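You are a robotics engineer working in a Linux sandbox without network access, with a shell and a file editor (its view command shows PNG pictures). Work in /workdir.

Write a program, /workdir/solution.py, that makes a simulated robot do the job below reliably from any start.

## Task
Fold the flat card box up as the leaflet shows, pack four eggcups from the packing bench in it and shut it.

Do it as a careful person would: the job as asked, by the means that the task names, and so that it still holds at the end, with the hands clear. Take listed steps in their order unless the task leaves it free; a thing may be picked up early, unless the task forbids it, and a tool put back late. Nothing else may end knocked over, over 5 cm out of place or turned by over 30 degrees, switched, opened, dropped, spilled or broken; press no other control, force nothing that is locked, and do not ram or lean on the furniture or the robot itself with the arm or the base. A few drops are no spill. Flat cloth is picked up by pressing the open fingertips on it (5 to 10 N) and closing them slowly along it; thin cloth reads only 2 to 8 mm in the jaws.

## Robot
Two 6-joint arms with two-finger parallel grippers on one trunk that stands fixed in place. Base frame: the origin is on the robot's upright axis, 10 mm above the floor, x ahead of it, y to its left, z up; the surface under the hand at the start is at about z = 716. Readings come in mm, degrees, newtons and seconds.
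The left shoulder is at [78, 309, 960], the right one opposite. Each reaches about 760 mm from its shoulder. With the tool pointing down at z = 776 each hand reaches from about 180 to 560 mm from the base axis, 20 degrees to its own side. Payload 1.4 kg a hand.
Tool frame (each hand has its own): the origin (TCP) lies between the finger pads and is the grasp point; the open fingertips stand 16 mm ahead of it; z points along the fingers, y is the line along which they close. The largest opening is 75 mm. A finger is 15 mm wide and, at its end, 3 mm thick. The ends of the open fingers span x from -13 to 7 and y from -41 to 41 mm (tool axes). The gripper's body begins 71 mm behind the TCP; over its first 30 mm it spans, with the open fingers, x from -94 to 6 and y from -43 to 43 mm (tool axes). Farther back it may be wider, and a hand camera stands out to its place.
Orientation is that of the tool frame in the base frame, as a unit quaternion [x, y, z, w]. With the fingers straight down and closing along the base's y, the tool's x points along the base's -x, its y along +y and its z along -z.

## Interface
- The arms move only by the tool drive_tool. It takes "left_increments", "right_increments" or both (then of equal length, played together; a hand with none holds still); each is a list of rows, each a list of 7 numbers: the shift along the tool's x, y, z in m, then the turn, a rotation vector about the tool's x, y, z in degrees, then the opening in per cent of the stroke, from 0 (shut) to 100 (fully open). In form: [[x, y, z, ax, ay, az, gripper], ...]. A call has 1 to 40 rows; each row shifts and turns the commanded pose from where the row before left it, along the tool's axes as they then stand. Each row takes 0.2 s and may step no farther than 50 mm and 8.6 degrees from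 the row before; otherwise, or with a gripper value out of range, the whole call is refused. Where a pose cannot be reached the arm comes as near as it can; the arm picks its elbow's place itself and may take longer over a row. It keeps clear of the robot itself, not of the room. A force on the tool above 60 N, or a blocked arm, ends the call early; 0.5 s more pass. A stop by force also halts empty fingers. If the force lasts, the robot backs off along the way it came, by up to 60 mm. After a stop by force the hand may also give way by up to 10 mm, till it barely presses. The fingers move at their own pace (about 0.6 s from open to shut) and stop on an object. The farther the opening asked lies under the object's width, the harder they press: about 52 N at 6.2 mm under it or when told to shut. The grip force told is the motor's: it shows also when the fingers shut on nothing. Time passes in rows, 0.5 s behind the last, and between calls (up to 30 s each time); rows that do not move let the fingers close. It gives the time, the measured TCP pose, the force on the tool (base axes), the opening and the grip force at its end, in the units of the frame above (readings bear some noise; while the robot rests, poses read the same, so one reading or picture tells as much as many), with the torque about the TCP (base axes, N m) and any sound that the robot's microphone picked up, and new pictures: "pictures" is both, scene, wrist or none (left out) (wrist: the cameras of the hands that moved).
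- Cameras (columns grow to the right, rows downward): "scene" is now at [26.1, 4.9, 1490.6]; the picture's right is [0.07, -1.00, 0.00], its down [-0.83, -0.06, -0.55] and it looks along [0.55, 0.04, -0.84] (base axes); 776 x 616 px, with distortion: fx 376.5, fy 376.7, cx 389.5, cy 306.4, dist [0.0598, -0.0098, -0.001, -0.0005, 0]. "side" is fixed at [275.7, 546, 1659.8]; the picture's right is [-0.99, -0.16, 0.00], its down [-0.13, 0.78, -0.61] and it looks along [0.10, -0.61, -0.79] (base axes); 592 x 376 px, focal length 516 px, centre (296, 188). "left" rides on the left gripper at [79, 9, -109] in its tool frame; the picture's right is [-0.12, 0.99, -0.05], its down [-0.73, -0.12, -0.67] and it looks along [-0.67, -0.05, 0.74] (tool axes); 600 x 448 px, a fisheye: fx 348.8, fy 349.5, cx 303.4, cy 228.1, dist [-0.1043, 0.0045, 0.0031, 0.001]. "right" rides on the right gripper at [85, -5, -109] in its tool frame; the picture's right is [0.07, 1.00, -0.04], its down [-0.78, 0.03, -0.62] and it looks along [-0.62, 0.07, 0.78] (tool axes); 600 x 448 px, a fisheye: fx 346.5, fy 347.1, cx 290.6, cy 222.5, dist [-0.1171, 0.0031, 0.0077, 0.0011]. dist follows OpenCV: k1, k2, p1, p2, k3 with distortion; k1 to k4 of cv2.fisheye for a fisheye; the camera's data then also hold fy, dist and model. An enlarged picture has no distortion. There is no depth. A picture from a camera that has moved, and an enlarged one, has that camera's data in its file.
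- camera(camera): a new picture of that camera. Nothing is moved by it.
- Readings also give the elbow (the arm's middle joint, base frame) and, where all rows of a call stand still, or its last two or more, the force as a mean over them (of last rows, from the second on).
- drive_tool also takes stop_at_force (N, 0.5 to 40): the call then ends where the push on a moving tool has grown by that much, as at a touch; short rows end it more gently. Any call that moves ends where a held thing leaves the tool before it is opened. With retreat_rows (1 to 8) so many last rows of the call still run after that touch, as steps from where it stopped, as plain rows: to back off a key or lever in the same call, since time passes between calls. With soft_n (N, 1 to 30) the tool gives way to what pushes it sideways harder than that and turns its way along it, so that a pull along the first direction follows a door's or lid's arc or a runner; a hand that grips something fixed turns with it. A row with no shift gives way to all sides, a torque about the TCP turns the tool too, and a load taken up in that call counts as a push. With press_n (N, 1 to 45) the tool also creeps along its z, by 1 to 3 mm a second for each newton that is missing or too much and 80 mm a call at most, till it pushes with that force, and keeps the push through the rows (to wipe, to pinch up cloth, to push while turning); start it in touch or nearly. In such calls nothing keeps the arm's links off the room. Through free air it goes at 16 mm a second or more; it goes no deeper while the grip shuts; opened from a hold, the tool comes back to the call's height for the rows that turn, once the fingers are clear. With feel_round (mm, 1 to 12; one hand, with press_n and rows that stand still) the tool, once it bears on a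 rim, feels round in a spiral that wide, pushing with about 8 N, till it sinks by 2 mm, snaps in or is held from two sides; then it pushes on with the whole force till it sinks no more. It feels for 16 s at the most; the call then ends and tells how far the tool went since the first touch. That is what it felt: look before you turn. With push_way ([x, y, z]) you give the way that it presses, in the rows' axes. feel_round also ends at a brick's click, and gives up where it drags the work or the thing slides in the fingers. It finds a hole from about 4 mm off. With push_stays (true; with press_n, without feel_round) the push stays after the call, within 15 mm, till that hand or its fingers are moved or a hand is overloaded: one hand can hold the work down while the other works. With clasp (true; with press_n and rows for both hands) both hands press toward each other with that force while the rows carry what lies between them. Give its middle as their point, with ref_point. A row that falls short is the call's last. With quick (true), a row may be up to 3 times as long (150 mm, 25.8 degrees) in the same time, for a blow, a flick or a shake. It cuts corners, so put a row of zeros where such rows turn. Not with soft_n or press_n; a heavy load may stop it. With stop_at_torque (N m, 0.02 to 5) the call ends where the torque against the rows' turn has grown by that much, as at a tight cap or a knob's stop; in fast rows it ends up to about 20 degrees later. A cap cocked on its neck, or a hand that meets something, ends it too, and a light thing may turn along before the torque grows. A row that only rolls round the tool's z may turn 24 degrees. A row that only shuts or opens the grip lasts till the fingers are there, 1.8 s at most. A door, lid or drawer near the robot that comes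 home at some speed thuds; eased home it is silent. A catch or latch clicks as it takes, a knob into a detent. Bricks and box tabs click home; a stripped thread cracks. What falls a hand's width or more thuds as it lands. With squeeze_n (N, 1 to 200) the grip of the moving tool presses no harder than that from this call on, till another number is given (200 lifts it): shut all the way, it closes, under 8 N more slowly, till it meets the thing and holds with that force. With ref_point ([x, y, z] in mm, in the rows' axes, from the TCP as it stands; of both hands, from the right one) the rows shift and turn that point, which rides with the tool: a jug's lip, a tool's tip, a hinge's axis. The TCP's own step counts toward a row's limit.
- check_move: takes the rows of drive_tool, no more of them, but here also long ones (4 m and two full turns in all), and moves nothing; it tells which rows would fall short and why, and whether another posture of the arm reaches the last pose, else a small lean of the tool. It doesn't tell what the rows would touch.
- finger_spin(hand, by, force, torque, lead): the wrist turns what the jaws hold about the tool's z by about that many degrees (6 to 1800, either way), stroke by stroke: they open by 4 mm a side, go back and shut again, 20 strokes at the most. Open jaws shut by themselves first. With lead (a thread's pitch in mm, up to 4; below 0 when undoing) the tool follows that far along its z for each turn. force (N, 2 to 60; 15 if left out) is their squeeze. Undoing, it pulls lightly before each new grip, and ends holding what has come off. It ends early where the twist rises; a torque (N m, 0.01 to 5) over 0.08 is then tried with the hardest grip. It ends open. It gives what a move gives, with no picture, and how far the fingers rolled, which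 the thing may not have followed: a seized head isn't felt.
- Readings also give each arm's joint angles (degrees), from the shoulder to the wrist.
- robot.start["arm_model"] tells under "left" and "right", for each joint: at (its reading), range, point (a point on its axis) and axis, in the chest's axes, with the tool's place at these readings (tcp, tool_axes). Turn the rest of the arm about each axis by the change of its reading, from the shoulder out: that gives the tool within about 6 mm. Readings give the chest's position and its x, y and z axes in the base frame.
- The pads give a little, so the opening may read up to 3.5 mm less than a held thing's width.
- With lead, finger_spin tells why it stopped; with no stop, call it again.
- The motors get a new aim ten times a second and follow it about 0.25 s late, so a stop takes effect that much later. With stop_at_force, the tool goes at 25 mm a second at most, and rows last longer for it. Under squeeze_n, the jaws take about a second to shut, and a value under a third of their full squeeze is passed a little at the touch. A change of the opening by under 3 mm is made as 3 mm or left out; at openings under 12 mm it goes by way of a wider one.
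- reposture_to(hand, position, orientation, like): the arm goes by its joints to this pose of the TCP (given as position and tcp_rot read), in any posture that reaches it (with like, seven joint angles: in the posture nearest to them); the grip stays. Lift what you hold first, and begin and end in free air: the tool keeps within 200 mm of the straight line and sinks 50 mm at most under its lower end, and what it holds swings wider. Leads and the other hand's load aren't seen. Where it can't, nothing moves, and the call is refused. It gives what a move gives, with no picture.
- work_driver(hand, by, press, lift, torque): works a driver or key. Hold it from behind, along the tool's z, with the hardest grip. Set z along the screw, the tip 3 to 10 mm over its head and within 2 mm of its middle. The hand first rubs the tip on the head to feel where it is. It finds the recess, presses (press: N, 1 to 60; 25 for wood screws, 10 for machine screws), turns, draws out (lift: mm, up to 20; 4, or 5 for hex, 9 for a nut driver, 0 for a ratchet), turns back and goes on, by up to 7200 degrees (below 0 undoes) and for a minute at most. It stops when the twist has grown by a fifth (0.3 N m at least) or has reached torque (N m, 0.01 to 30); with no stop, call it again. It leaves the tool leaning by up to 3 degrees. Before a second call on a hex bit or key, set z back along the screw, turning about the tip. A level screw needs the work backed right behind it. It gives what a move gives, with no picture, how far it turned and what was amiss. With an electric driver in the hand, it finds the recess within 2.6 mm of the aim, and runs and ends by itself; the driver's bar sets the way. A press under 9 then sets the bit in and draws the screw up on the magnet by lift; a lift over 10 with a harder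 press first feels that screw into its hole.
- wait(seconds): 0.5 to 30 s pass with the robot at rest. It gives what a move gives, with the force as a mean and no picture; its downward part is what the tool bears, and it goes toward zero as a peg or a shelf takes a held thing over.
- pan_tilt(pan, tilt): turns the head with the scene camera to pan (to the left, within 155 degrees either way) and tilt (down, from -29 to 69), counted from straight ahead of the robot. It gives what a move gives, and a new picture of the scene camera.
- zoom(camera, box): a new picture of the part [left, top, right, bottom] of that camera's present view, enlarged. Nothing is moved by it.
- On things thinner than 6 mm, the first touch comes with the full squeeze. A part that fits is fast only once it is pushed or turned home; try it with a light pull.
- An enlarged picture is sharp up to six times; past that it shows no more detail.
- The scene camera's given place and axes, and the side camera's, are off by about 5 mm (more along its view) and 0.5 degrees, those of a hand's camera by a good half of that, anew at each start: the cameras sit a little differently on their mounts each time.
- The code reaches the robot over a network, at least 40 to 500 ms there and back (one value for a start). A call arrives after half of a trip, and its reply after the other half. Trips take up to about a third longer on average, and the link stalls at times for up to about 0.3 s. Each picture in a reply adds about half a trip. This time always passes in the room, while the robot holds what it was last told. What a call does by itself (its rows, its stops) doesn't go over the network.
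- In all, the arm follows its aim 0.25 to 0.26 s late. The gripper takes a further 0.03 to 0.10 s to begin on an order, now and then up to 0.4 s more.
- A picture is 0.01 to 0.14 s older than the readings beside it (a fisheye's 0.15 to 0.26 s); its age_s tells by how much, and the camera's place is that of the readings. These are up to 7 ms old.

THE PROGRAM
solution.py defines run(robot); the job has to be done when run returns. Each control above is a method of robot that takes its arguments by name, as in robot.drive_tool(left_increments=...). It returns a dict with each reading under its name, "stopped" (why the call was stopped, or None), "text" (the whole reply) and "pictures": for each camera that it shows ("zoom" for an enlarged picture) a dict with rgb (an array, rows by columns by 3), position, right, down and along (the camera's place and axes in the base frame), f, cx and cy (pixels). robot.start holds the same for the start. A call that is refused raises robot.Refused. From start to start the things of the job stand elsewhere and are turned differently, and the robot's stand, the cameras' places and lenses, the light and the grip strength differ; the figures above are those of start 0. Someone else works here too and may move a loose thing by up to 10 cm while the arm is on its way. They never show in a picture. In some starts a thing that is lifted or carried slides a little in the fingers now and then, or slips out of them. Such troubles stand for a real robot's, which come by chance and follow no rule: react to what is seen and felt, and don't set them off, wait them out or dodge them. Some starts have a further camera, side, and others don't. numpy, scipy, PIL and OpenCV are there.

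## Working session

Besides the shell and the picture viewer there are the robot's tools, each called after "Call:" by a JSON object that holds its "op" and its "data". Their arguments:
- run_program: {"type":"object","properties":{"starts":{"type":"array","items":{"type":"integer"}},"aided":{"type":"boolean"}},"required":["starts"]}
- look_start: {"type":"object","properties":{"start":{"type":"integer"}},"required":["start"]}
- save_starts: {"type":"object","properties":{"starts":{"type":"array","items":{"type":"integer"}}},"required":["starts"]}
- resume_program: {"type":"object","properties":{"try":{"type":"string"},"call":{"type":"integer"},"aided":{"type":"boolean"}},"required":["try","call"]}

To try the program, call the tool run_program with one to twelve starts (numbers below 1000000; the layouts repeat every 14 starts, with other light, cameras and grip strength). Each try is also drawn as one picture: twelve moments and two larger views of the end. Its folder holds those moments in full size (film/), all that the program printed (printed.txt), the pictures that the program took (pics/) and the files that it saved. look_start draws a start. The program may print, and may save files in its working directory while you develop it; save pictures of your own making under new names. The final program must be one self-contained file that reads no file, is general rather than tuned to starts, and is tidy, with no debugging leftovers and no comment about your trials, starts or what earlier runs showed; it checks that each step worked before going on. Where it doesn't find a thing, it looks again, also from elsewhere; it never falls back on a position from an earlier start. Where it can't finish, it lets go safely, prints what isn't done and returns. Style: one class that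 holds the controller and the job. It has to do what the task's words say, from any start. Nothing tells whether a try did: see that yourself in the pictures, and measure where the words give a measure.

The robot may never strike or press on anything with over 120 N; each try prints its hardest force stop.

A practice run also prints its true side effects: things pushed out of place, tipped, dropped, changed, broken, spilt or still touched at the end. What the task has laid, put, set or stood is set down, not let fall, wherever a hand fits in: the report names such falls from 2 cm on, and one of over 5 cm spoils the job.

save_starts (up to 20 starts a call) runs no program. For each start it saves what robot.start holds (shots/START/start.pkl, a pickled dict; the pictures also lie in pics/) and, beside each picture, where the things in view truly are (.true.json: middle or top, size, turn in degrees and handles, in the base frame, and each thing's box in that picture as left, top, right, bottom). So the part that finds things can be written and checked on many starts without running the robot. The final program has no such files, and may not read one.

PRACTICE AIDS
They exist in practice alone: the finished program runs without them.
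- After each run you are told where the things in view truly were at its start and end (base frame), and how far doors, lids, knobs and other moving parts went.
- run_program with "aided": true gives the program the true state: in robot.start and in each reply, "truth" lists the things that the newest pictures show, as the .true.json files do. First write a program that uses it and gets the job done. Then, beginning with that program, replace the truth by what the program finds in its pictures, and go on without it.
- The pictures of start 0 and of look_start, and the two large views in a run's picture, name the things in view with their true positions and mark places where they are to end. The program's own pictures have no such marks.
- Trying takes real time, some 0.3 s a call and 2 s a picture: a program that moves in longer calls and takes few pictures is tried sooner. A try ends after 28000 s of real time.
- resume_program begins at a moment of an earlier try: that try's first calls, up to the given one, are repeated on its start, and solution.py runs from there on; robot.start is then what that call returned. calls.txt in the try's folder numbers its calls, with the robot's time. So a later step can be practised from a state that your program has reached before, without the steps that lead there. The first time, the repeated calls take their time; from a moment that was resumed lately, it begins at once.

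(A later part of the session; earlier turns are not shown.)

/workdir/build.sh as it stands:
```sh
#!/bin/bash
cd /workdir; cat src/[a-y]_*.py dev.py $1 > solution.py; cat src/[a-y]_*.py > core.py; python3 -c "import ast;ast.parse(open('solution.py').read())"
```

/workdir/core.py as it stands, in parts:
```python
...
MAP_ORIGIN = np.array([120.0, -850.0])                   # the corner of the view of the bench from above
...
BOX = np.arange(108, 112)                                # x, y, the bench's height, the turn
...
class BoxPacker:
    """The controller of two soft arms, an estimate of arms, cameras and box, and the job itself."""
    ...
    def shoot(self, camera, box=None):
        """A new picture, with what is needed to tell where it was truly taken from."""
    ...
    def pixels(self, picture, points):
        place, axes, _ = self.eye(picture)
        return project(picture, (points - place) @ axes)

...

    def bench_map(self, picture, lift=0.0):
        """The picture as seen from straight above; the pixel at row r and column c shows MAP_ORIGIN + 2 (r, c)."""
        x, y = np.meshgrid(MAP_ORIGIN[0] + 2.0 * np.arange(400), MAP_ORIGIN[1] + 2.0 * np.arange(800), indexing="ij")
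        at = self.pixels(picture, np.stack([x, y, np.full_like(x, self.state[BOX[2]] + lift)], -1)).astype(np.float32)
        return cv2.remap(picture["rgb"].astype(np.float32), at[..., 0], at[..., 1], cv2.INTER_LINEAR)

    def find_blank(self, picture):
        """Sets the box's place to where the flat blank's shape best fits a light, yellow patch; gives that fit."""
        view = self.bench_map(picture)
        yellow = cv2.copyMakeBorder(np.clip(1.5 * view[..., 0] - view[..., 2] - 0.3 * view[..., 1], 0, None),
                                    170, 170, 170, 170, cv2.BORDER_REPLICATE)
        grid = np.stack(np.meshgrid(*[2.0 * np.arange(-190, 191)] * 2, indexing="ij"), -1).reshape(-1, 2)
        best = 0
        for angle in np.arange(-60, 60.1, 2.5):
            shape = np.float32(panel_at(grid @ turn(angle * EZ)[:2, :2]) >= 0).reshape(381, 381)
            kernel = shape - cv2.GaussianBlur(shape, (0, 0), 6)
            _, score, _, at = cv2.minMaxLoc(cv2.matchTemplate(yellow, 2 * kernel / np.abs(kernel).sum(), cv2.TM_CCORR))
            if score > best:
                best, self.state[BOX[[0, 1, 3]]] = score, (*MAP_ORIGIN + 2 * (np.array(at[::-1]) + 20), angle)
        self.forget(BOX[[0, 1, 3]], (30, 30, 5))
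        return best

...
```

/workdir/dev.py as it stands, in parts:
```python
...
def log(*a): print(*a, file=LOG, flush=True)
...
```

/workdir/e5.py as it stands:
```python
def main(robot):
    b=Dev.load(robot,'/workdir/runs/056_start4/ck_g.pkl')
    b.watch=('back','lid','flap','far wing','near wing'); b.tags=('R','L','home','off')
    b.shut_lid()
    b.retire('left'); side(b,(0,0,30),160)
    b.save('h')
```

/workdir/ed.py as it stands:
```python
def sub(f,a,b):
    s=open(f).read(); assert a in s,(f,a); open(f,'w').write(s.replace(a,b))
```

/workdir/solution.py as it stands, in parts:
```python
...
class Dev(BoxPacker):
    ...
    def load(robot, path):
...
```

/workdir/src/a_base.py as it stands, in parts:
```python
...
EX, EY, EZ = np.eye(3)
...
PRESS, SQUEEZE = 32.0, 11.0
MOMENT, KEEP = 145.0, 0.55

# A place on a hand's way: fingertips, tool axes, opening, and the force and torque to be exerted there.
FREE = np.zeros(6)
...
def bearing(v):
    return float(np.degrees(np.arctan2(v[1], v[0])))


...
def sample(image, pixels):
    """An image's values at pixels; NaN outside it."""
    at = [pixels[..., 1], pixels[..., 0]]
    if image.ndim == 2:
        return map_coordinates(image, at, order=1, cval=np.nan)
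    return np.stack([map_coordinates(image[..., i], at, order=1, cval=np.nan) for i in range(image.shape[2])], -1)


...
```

View /workdir/tmp/a.png

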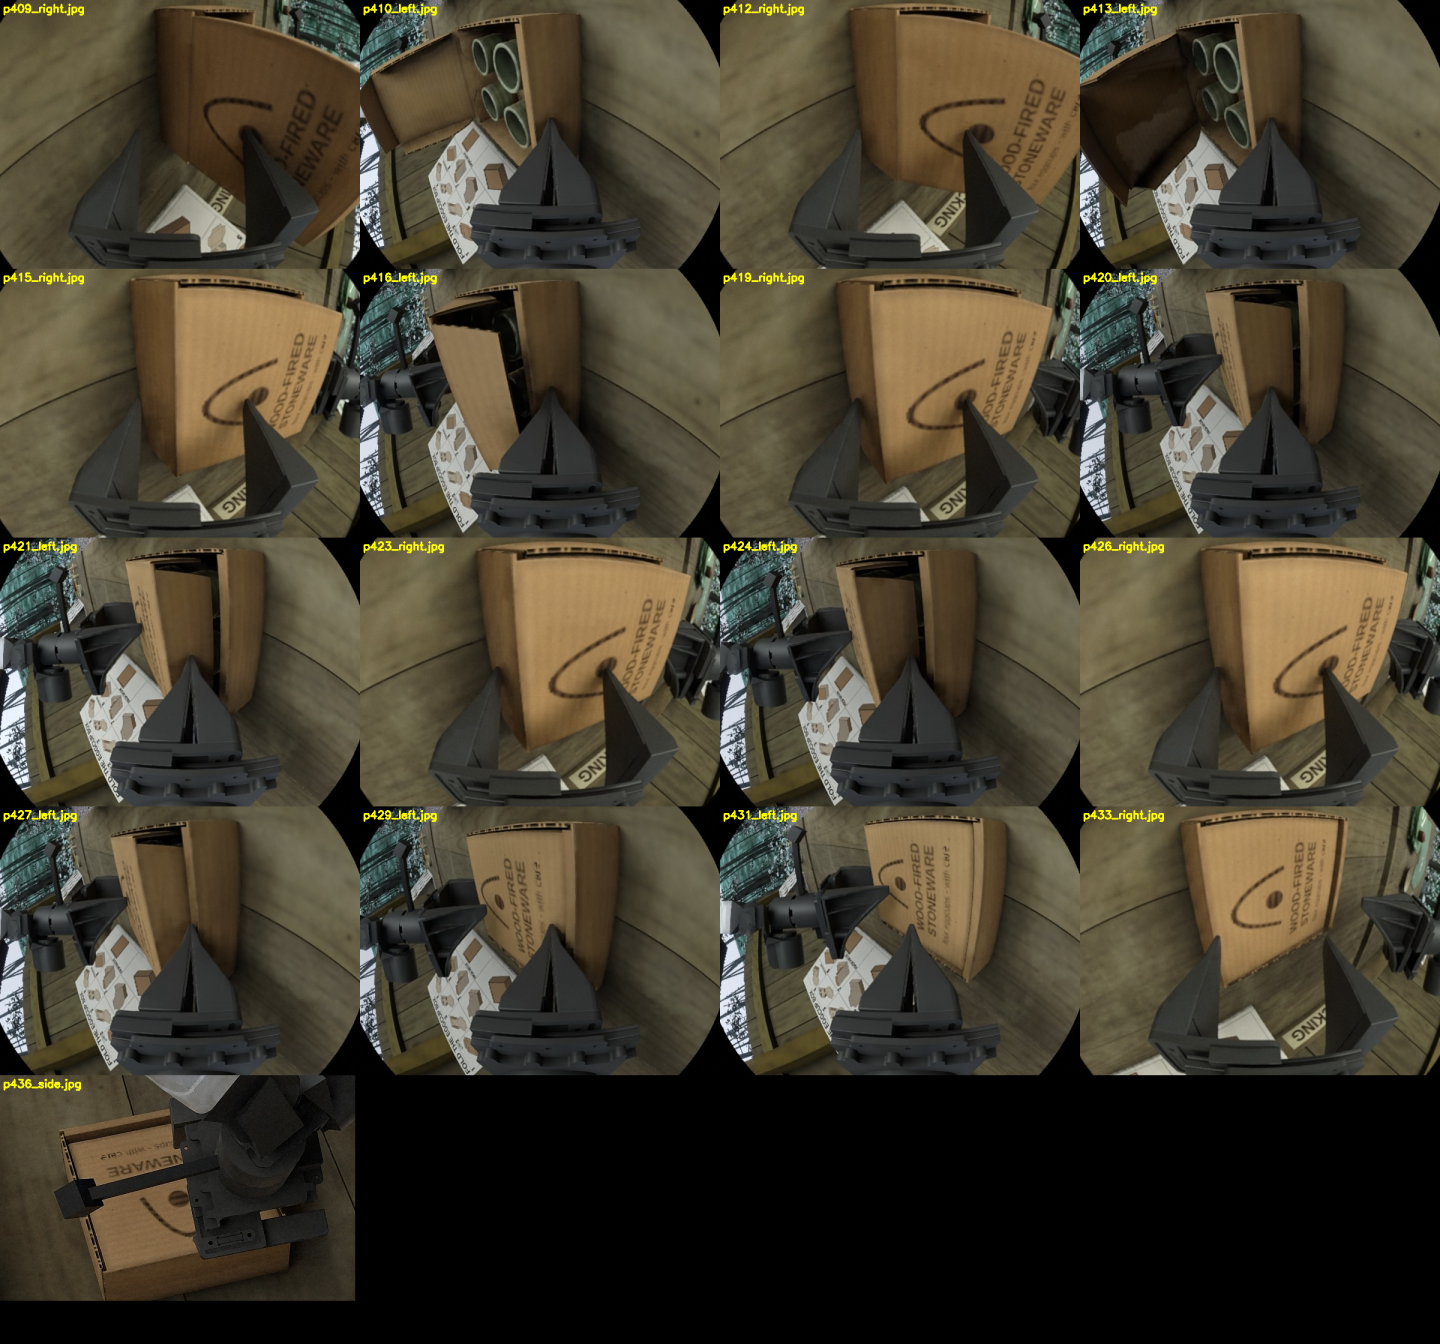

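```bash
cd /workdir
cat a7.py; cat runs/021_start4/solution.py | sed -n '/^def main/,$p'; python3 - <<'E'
import json,glob
f=sorted(glob.glob('/workdir/shots/6/pics/*scene*true.json'))[0]
T=json.load(open(f))
for t in (T if isinstance(T,list) else T['things']):
    if not t['name'].startswith('flat card box '): print(t)
E
```

```text
from core import *
import pickle,json
ims=[]
for s in range(14):
    st=pickle.load(open(f'shots/{s}/start.pkl','rb')); p=st['pictures']['scene']; T=json.load(open(f'shots/{s}/pics/000_scene.true.json'))
    T=T if isinstance(T,list) else T['things']; z=T[0]['foot_top_z'][0]
    k=3.2; X,Y=np.meshgrid(np.arange(950,100,-k),np.arange(700,-850,-k),indexing='ij')
    A=np.array([p['right'],p['down'],p['along']]).T
    u=project(p,(np.stack([X,Y,0*X+z],-1)-p['position'])@A).astype(np.float32)
    im=cv2.remap(p['rgb'][...,::-1].copy(),u[...,0],u[...,1],cv2.INTER_LINEAR)
    im=(255*(im/255.)**.7).astype(np.uint8)
    q=lambda x,y:(int((700-y)/k),int((950-x)/k))
    for x in range(200,901,200):
        for y in range(-800,601,200): cv2.drawMarker(im,q(x,y),(0,255,255) if (x,y)==(400,0) else (255,255,255),0,5)
    for y in (300,-300): cv2.circle(im,q(60,y),int(490/k),(255,200,0),1)
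    cv2.putText(im,str(s),(3,20),0,.7,(0,255,255),2); ims.append(im)
ims.append(0*ims[0])
cv2.imwrite('tmp/a.png',np.vstack([np.hstack(ims[i:i+3]) for i in range(0,15,3)]))
def main(robot):
    b=Dev(robot)
    b.call('pan_tilt',pan=-5,tilt=62)
    b.gauge_friction()
    for h in HANDS: b.retire(h)
    p=b.shoot('scene'); b.find_blank(p); b.fit(p); b.scene=dict(p,rgb=None); b.fit(b.overview())
    b.visit('right',b.way((0,-60,40),down(30,10,30),75)); b.gauge_mount('right')
    b.calibrate('right',[(0,-60),(40,0),(0,-160)]); b.retire('right')
    b.calibrate('left',[(0,180),(60,180),(-60,180)])
    z=b.state[BOX[2]]; d=b.state[BOX[:2]]-(351.2,-161)
    for c,p in (((448,103),(480,300)),((316,134),(400,320)),((532,34),(560,270)),((262,31),(310,320))):
        b.carry('left',np.r_[c+d,z],np.r_[p,z])
    b.retire('left')
    b.drag('right',(0,-60),(400,0,0)); b.retire('right')
    b.forget(BOX[[0,1,3]],(15,15,4)); b.fit(b.overview())
    for h,S in (('right',[(0,-300),(-80,-220),(80,-220),(100,-60),(100,60),(0,60),(-100,60),(-100,-60),(0,-140),(0,-300)]),('left',[(0,160),(-100,100),(-100,-20),(0,-160),(100,-60),(100,60),(100,120),(0,60),(0,-80),(0,160)])):
        s=1 if h=='right' else -1
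        b.visit(h,b.way((0,-s*60,40),down(s*60,20,s*60),75)); b.gauge_mount(h)
        b.calibrate(h,S); b.retire(h)
    log(b.state[ARM['left']][:15],b.state[ARM['right']][:15],b.state[MOUNT['scene']]); log(truebox(b))
    b.save('a')
    for h in HANDS:
        s=1 if h=='right' else -1
        for x,y,A in ((0,0,down(s*45,15,s*45)),(60,-40,down(s*0,35,s*45)),(-60,40,down(s*95,35,s*95)),(0,-160,down(s*70,25,s*70))):
            b.visit(h,b.way((x,y,20),A,0)); o=[]
            for N in (3,6,12,24):
                b.move({h:[b.way((x,y,5),A,0,(0,0,-N))]*2},5); p,R=b.tip(h)
                C=np.array([p+R@[i,j,0] for i in (-6,7) for j in (-3,3)]); o.append(C[:,2].min()-b.state[BOX[2]]-3)
            log(h,x,y,b.local(p),np.array(o))
            b.move({h:[b.way((x,y,12),A,0)]*2},5); p,R=b.tip(h); C=np.array([p+R@[i,j,0] for i in (-6,7) for j in (-3,3)])
            u=b.pixels(b.scene,p); pic=b.shoot('scene',np.tile(u,2)+(-50,-40,50,40)); im=pic['rgb'][...,::-1].copy()
            for u in b.pixels(pic,C): cv2.circle(im,tuple(np.int32(u.round())),1,(0,0,255),-1)
            cv2.imwrite('p%03d_tip.jpg'%b.ncall,im[208:408,288:488])
        b.retire(h)
{'name': 'flat card box', 'centre': [439.0, -276.0, 720.0], 'size': [163.0, 173.0, 3.0], 'yaw': -158.0, 'tilt': 0, 'foot_top_z': [719.0, 722.0], 'box': [409, 251, 498, 326]}
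{'name': 'eggcup', 'centre': [508.0, -35.0, 735.0], 'size': [46.0, 46.0, 33.0], 'yaw': 118.0, 'tilt': 0, 'foot_top_z': [719.0, 751.0], 'box': [350, 272, 369, 292]}
{'name': 'eggcup', 'centre': [390.0, 91.0, 735.0], 'size': [46.0, 46.0, 33.0], 'yaw': 72.0, 'tilt': 0, 'foot_top_z': [719.0, 751.0], 'box': [308, 322, 330, 344]}
{'name': 'eggcup', 'centre': [507.0, 83.0, 735.0], 'size': [46.0, 46.0, 33.0], 'yaw': -160.0, 'tilt': 0, 'foot_top_z': [719.0, 751.0], 'box': [309, 294, 326, 303]}
{'name': 'eggcup', 'centre': [368.0, -44.0, 735.0], 'size': [46.0, 46.0, 33.0], 'yaw': -20.0, 'tilt': 0, 'foot_top_z': [719.0, 751.0], 'box': [365, 316, 385, 338]}
```

```bash
cd /workdir && python3 a7.py
```

```text
(no output)
```

View /workdir/tmp/a.png

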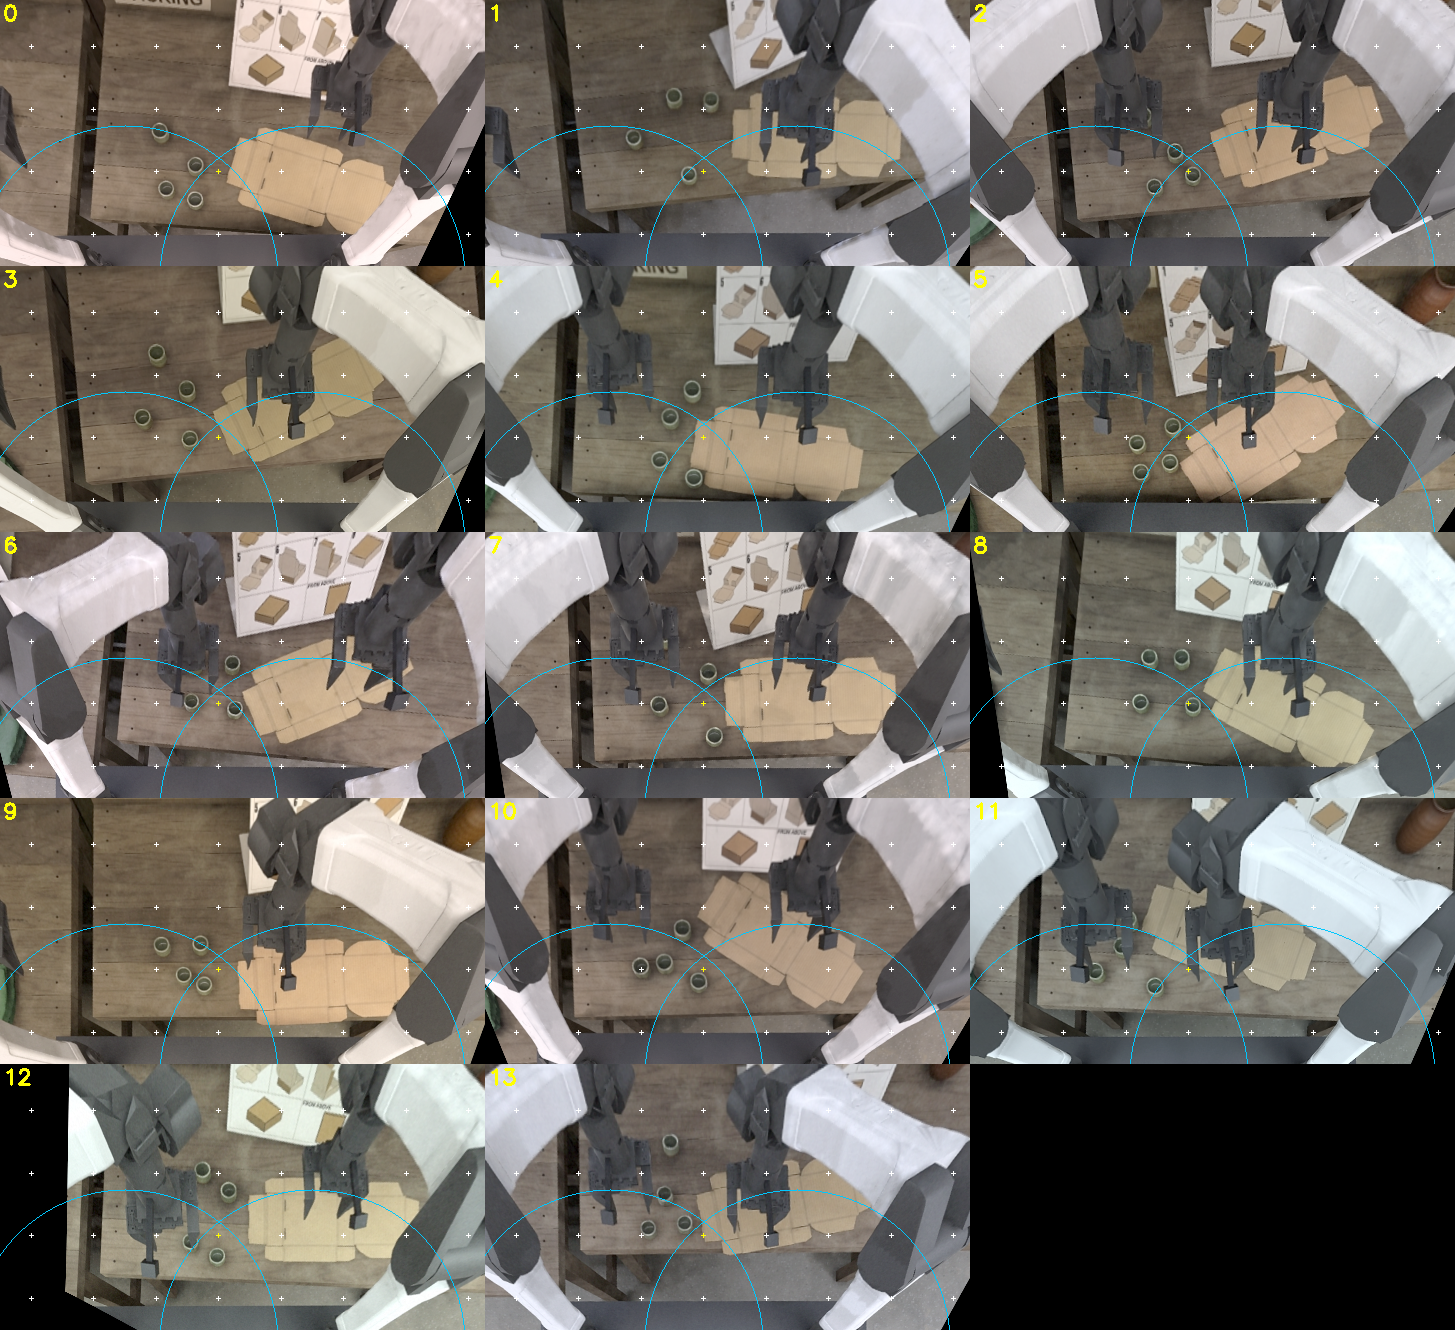

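```bash
cd /workdir && for r in 031 041 042 043 047 049; do echo "# $r"; sed -n '/^def main/,$p' runs/${r}_start4/solution.py | tail -n +3; grep checkpoint runs/${r}_start4/log.txt | cut -c1-230; done; python3 - <<'E'
import json,glob
S=set()
for s in range(20):
    T=json.load(open(f'/workdir/shots/{s}/pics/000_scene.true.json')); T=T if isinstance(T,list) else T['things']
    S.add(tuple(T[0]['size']))
print(S)
E
```

```text
# 031
    for h,name,c,out,w,S in (('right','near side',(-81.5,-30),180,50.2,9),('right','far side',(81.5,-85),0,50.2,7),('right','far wing',(77,-230),0,41.6,9),('right','near wing',(-77,-230),180,41.6,11),('right','flap',(0,-299),-90,40,7),('left','inner',(0,138),90,53.4,9)):
        b.watch=(name,) if h=='right' else ('front','rim','inner')
        if h=='left': b.retire('right')
        b.prise(h,c,out,w,S); b.rise(h); look(b)
    b.save('b')
== checkpoint b call 202 t 417.9 T[399 -16 718 -3 t0] rim=2.1 inner=19.1 flap=21.5? FW=22.4? NS=22.4 NW=18.7?
# 041
    b.retire('left'); b.watch=('far side',)
    b.prise('right',(81.5,-70),0,50.2); b.rise('right'); b.shoot('right'); sync(b)
    b.hold('left',0,30,24)
    for name,c,out in (('far side',(81.5,0),0),('near side',(-81.5,0),180)):
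        b.watch=(name,name[:-4]+'front ear')
        b.bend('right',c,out,50.2,20,150,11,10); b.shoot('right'); sync(b); folds(b)
    b.save('c')
    for h,al,e in (('right',-1,'back'),('left',1,'front')):
        if h=='left': b.retire('left'); b.shoot('right'); sync(b); b.hold('right',-8,-18,24)
        for s,n in ((1,'far'),(-1,'near')):
            b.watch=(n+' side',n+' '+e+' ear')
            b.tuck(h,s,al); b.shoot(h); sync(b); folds(b)
    b.save('d')
    b.watch=('front','rim','inner','far side','far front ear','near side','near front ear')
    b.raise_front('left'); folds(b); b.crease_hem('left'); folds(b); b.save('d2'); b.roll_hem('left'); b.save('d3'); b.rise('left'); b.shoot('right')
    b.save('e')
== checkpoint c call 237 t 518.7 T[391 -18 718 -3 t0] rim=2.1 inner=19.0 flap=21.5? FS=87.3 FFE=-13.5 FBE=-13.5 FW=22.4? NS=93.1 NFE=-36.1 NBE=-36.1 NW=18.7?
== checkpoint d call 279 t 616.5 T[408 -25 718 -4 t0] inner=19.0 flap=21.4? FS=85.8 FFE=81.5 FBE=85.0 FW=22.4? NS=93.5 NFE=4.4 NBE=4.0 NW=18.7?
== checkpoint d2 call 290 t 650.1 T[408 -25 718 -4 t0] inner=24.0 flap=21.4? FS=85.8 FFE=81.5 FBE=85.0 FW=22.4? NS=80.9 NFE=4.3 NBE=4.0 NW=18.7?
== checkpoint d3 call 302 t 672.9 T[408 -24 718 -4 t0] inner=24.0 flap=21.4? FS=85.8 FFE=81.5 FBE=85.0 FW=22.4? NS=80.9 NFE=4.3 NBE=4.0 NW=18.7?
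== checkpoint e call 304 t 674.6 T[408 -24 718 -4 t0] inner=24.0 flap=21.4? FS=85.8 FFE=81.5 FBE=85.0 FW=22.4? NS=80.9 NFE=4.3 NBE=4.0 NW=18.7?
# 042
    for h,al,e in (('right',-1,'back'),('left',1,'front')):
        if h=='left': b.retire('left'); b.shoot('right'); sync(b); b.hold('right',-8,-18,24); b.shoot('right'); sync(b)
        for s,n in ((1,'far'),(-1,'near')):
            b.watch=(n+' side',n+' '+e+' ear')
            b.tuck(h,s,al); b.shoot(h); sync(b); folds(b)
    b.save('d')
    b.watch=('front','rim','inner','far side','far front ear','near side','near front ear')
    b.raise_front('left'); folds(b); b.crease_hem('left'); folds(b); b.save('d2'); b.roll_hem('left'); b.save('d3'); b.rise('left'); b.shoot('right')
    b.save('e')
== checkpoint d call 276 t 622.6 T[391 -19 718 -2 t0] rim=2.1 inner=19.0 flap=21.4? FS=86.0 FFE=85.7 FBE=85.6 FW=22.4? NS=88.1 NFE=84.4 NBE=86.0 NW=18.7?
== checkpoint d2 call 287 t 655.0 T[391 -19 718 -2 t0] front=29.2 rim=1.9 inner=51.5 flap=21.4? FS=85.5 FFE=85.7 FBE=85.6 FW=22.4? NS=87.6 NFE=84.4 NBE=86.0 NW=18.7?
# 043
    b.watch=('front','rim','inner','far side','far front ear','near side','near front ear')
    b.raise_front('left'); folds(b); b.crease_hem('left'); folds(b); b.save('d2'); b.roll_hem('left'); b.save('d3'); b.rise('left'); b.shoot('right')
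    b.save('e')
== checkpoint d2 call 289 t 666.2 T[391 -19 718 -2 t0] front=46.9 rim=2.4 inner=47.7 flap=21.4? FS=85.7 FFE=85.7 FBE=85.6 FW=22.4? NS=87.6 NFE=84.7 NBE=86.0 NW=18.7?
== checkpoint d3 call 301 t 688.8 T[391 -18 718 -3 t0] front=88.2 rim=33.9 inner=113.0 flap=21.4? FS=87.6 FFE=89.4 FBE=85.6 FW=22.4? NS=88.1 NFE=89.5 NBE=86.0 NW=18.7?
== checkpoint e call 303 t 690.5 T[387 -16 718 -1 t0] front=51.9 rim=20.8 inner=71.6 flap=21.4? FS=87.7 FFE=85.7 FBE=83.5 FW=22.4? NS=88.1 NFE=85.9 NBE=85.9 NW=18.7?
# 047
    b.watch=('front','rim','inner','far side','far front ear')
    b.roll_hem('left'); b.latch_hem(); log(list(b.reply)); folds(b); b.rise('right'); b.call('wait',seconds=20); b.shoot('right')
    b.save('e')
== checkpoint e call 309 t 728.9 T[391 -19 718 -2 t0] front=89.5 rim=91.8 inner=87.4 flap=21.4? FS=89.6 FFE=89.6 FBE=85.8 FW=22.4? NS=89.6 NFE=89.6 NBE=85.9 NW=18.7?
# 049
    b.watch=('back','lid','flap','far back ear'); sync(b)
    b.visit('right',b.way((0,-300,80),down(0,20,90),70))
    b.hold('left',0,30); b.raise_back('right'); b.call('wait',seconds=10); b.shoot('left'); b.tell('x','left',*b.watch); side(b,(0,-100,30),260)
    b.save('f')
== checkpoint f call 329 t 780.5 T[391 -11 718 -2 t0] front=89.4 rim=94.9 inner=84.7 back=4.4 lid=-2.6? flap=21.6 FS=89.8 FFE=89.6? FBE=85.7 FW=22.3? NS=89.8 NFE=89.6 NBE=85.8 NW=18.6?
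{(163.0, 173.0, 3.0)}
```

```bash
cd /workdir && python3 - <<'E'
from ed import sub
f='src/d_see.py'
s=open(f).read()
a=s.index('    def bench_map('); b=s.index('    def find_blank(')
s=s[:a]+'''    def bench_map(self, picture, lift=0.0, corner=MAP_ORIGIN, shape=(400, 800), step=2.0):
        """The picture as seen from straight above; the pixel at row r and column c shows corner + step (r, c)."""
        grid = corner + step * np.moveaxis(np.indices(shape), 0, -1)
        at = self.pixels(picture, np.dstack([grid, np.full(shape, self.state[BOX[2]] + lift)])).astype(np.float32)
        return cv2.remap(picture["rgb"].astype(np.float32), at[..., 0], at[..., 1], cv2.INTER_LINEAR)

'''+s[b:]
open(f,'w').write(s)
E
./build.sh "e4.py e5.py"; cat > a14.py <<'E'
from core import *
import pickle,json
def load(s):
    st=pickle.load(open(f'shots/{s}/start.pkl','rb'))
    class R:
        start=st
        def camera(self,camera): return st
    b=BoxPacker(R()); T=json.load(open(f'shots/{s}/pics/000_scene.true.json')); T=T if isinstance(T,list) else T['things']
    b.state[BOX]=(*T[0]['centre'][:2],T[0]['foot_top_z'][0],T[0]['yaw']%360-180)
    return b,T
if __name__=='__main__':
  rows=[]
  for s in range(0,20):
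    b,T=load(s); row=[]
    C=[t['centre'][:2] for t in T if t['name']=='eggcup'][:2]
    for cam in ('scene','left','right'):
        p=b.shoot(cam)
        for c in C[:2 if cam=='scene' else 1]: row.append(b.bench_map(p,34,np.array(c)-50,(100,100),1.0))
    rows.append(np.hstack(row))
  im=np.vstack([np.hstack(rows[i:i+3]) for i in range(0,18,3)])
  cv2.imwrite('tmp/a.png',(255*(im[...,::-1]/255)**.8).astype(np.uint8))
E
python3 a14.py
```

```text
(no output)
```

View /workdir/tmp/a.png

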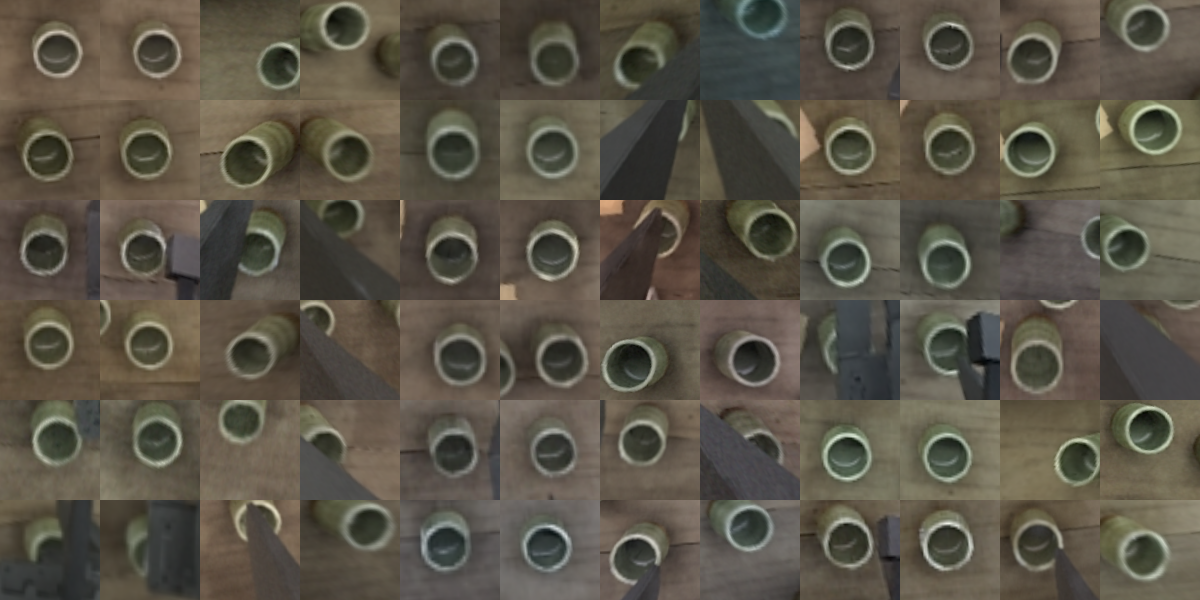

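```bash
cd /workdir && cat >> src/d_see.py <<'E'

    def find_cups(self, picture, middle=(480, 100), half=400):
        """The feet of the eggcups about a place, the clearest first.  Each shows as a light ring with a dark inside."""
        def shifted(image, by):
            return np.roll(image, -np.round(by[:2]).astype(int), (0, 1))

        corner = np.subtract(middle[:2], half)
        view = self.bench_map(picture, CUP_HEIGHT, corner, (2 * half, 2 * half), 1.0)
        light, rings = np.log(cv2.GaussianBlur(view[..., 1:].mean(2), (0, 0), 1.2) + 20), np.zeros((4, *view.shape[:2]))
        for out in map(heading, range(0, 360, 10)):
            ridge = np.clip(light - np.maximum(shifted(light, -6 * out) + 0.05, shifted(light, 5 * out)), -0.05, 0.2)
            rings += [shifted(ridge, radius * out) / (36 * 0.2) for radius in (20, 21.5, 23, 24.5)]
        score, cups = cv2.GaussianBlur(rings.max(0), (0, 0), 1), []
        while score.max() > 0.3:
            at = np.unravel_index(score.argmax(), score.shape)
            self.scores = getattr(self, "scores", []) + [score.max()]  # DEV
            cups.append(np.r_[corner + at, self.state[BOX[2]]])
            cv2.circle(score, (int(at[1]), int(at[0])), 40, 0, -1)
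        self.rest = score.max()  # DEV
        return cups

    def find_edge(self, picture, inward, middle):
        """The nearest strong, straight change of colour beyond the eggcups, as (inward normal, offset)."""
        light, edges = np.log(picture["rgb"] + 20.0), []
        for normal in map(heading, inward + np.arange(-15, 15.1, 1)):
            offsets = min(cup @ normal for cup in self.cups) - np.arange(10, 400, 2)
            along = np.cross(EZ, normal)
            points = (offsets[:, None, None] * normal + (middle @ along + np.arange(-200, 200, 4)[:, None]) * along
                      + self.state[BOX[2]] * EZ)
            strips = sample(light, self.pixels(picture, points)).reshape(len(offsets), 10, -1, 3).mean(2)
            sums = np.cumsum(np.nan_to_num(strips, nan=3), 0)
            steps = np.median(np.linalg.norm(sums[12:] - 2 * sums[6:-6] + sums[:-12], axis=2), 1) / 6
            edges += [(step, offset - middle @ normal, normal, offset) for step, offset in zip(steps, offsets[6:] - 1)]
        strong = [edge for edge in edges if edge[0] > min(0.25, 0.8 * max(edge[0] for edge in edges[::3]))]
        nearest = max(edge[1] for edge in strong)
        self.rest = max((edge for edge in strong if edge[1] > nearest - 20), key=lambda edge: edge[0])[0]  # DEV
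        return max((edge for edge in strong if edge[1] > nearest - 20), key=lambda edge: edge[0])[2:]
E
python3 - <<'E'
from ed import sub
sub('src/a_base.py','MOMENT, KEEP = 145.0, 0.55\n','MOMENT, KEEP = 145.0, 0.55\nCUP_HEIGHT, CUP_RADIUS = 34.0, 25.5\n')
sub('src/d_see.py','''        strong = [edge for edge in edges if edge[0] > min(0.25, 0.8 * max(edge[0] for edge in edges[::3]))]
''','''        least = min(0.25, 0.8 * max(edge[0] for edge in edges))
        strong = [edge for edge in edges if edge[0] > least]
''')
E
./build.sh "e4.py e5.py"; cat > a15.py <<'E'
from a14 import *
import time
np.set_printoptions(precision=2,suppress=True,linewidth=200)
ims=[]
for s in range(20):
    b,T=load(s); p=b.shoot('scene'); t=time.time(); b.cups=b.find_cups(p); t=time.time()-t
    C=np.array([t['centre'][:2] for t in T if t['name']=='eggcup'])
    o=[s,len(C),np.array(b.scores),'%.2f'%b.rest,np.array([np.linalg.norm(C-c[:2],axis=1).min() for c in b.cups]).round(),'%.1fs'%t]
    im=(255*(b.bench_map(p)[...,::-1]/255)**.7).astype(np.uint8).copy()
    for inw,m in ((0,(300,80,0)),(-90,(520,300,0))):
        n,d=b.find_edge(p,inw,np.array(m)); o.append('%.0f %.0f %.2f'%(bearing(n),d,b.rest))
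        P=[((d*n+k*np.cross(EZ,n))[:2]-MAP_ORIGIN)[::-1]/2 for k in (-900,900)]
        cv2.line(im,tuple(np.int32(P[0])),tuple(np.int32(P[1])),(0,0,255),1)
    print(*o); ims.append(cv2.resize(im[:330,300:720][::-1,::-1],None,fx=.7,fy=.7,interpolation=cv2.INTER_AREA))
cv2.imwrite('tmp/a.png',np.vstack([np.hstack(ims[i:i+5]) for i in range(0,20,5)]))
E
python3 a15.py
```

```text
0 4 [0.94 0.94 0.94 0.91] 0.11 [8. 8. 8. 9.] 0.2s -2 233 0.43 -94 -429 1.72
1 4 [0.95 0.93 0.84 0.76] 0.11 [12. 11. 11. 12.] 0.2s 7 321 0.47 -84 -351 1.62
2 4 [0.94 0.93 0.92] 0.20 [5. 5. 5.] 0.2s 7 284 0.62 -91 -227 0.29
3 4 [0.97 0.96 0.95 0.95] 0.11 [5. 4. 7. 5.] 0.2s 5 299 0.57 -85 -405 1.67
4 4 [0.97 0.96 0.96 0.95] 0.12 [1. 3. 2. 3.] 0.2s 1 227 0.69 -93 -358 0.26
5 4 [0.98 0.97 0.97 0.96] 0.20 [1. 1. 1. 2.] 0.2s -6 218 0.53 -93 -286 0.44
6 4 [0.96 0.96 0.9 ] 0.13 [6. 6. 8.] 0.2s -5 257 0.84 -82 -51 0.36
7 4 [0.96 0.96 0.94] 0.17 [4. 6. 6.] 0.2s 2 231 0.88 -79 -118 0.29
8 4 [0.93 0.92 0.91 0.89] 0.08 [13. 14. 11. 13.] 0.2s -5 221 0.81 -96 -428 1.82
9 4 [0.95 0.94 0.93 0.93] 0.11 [6. 6. 5. 5.] 0.2s 0 252 0.75 -91 -414 1.88
10 4 [0.96 0.95 0.94 0.94] 0.12 [16. 13. 14. 16.] 0.2s 1 259 0.78 -101 -490 0.39
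11 4 [0.95 0.61 0.39] 0.23 [3. 2. 0.] 0.2s -1 270 0.63 -94 -365 0.30
12 4 [0.94 0.94 0.91 0.61] 0.13 [13. 11. 12. 14.] 0.2s 0 264 0.60 -85 -78 0.29
13 4 [0.88 0.87 0.84 0.82] 0.08 [5. 4. 4. 4.] 0.2s 5 359 0.45 -89 -192 0.27
14 4 [0.97 0.97 0.96 0.95] 0.14 [8. 7. 7. 7.] 0.2s -4 228 0.92 -94 -419 1.92
15 4 [0.91 0.83] 0.29 [4. 5.] 0.2s 6 312 0.48 -82 -170 0.30
16 4 [0.93 0.92 0.92 0.37] 0.08 [5. 6. 5. 8.] 0.2s 5 286 0.61 -93 -284 0.26
17 4 [0.97 0.97 0.95] 0.18 [6. 7. 6.] 0.2s 9 297 0.54 -84 -394 1.66
18 4 [0.96 0.96 0.94 0.53] 0.10 [2. 1. 2. 1.] 0.2s 5 231 0.56 -92 -428 1.70
19 4 [0.97 0.96 0.96 0.95] 0.13 [11. 11. 11. 11.] 0.2s -1 227 0.68 -93 -327 0.38
```

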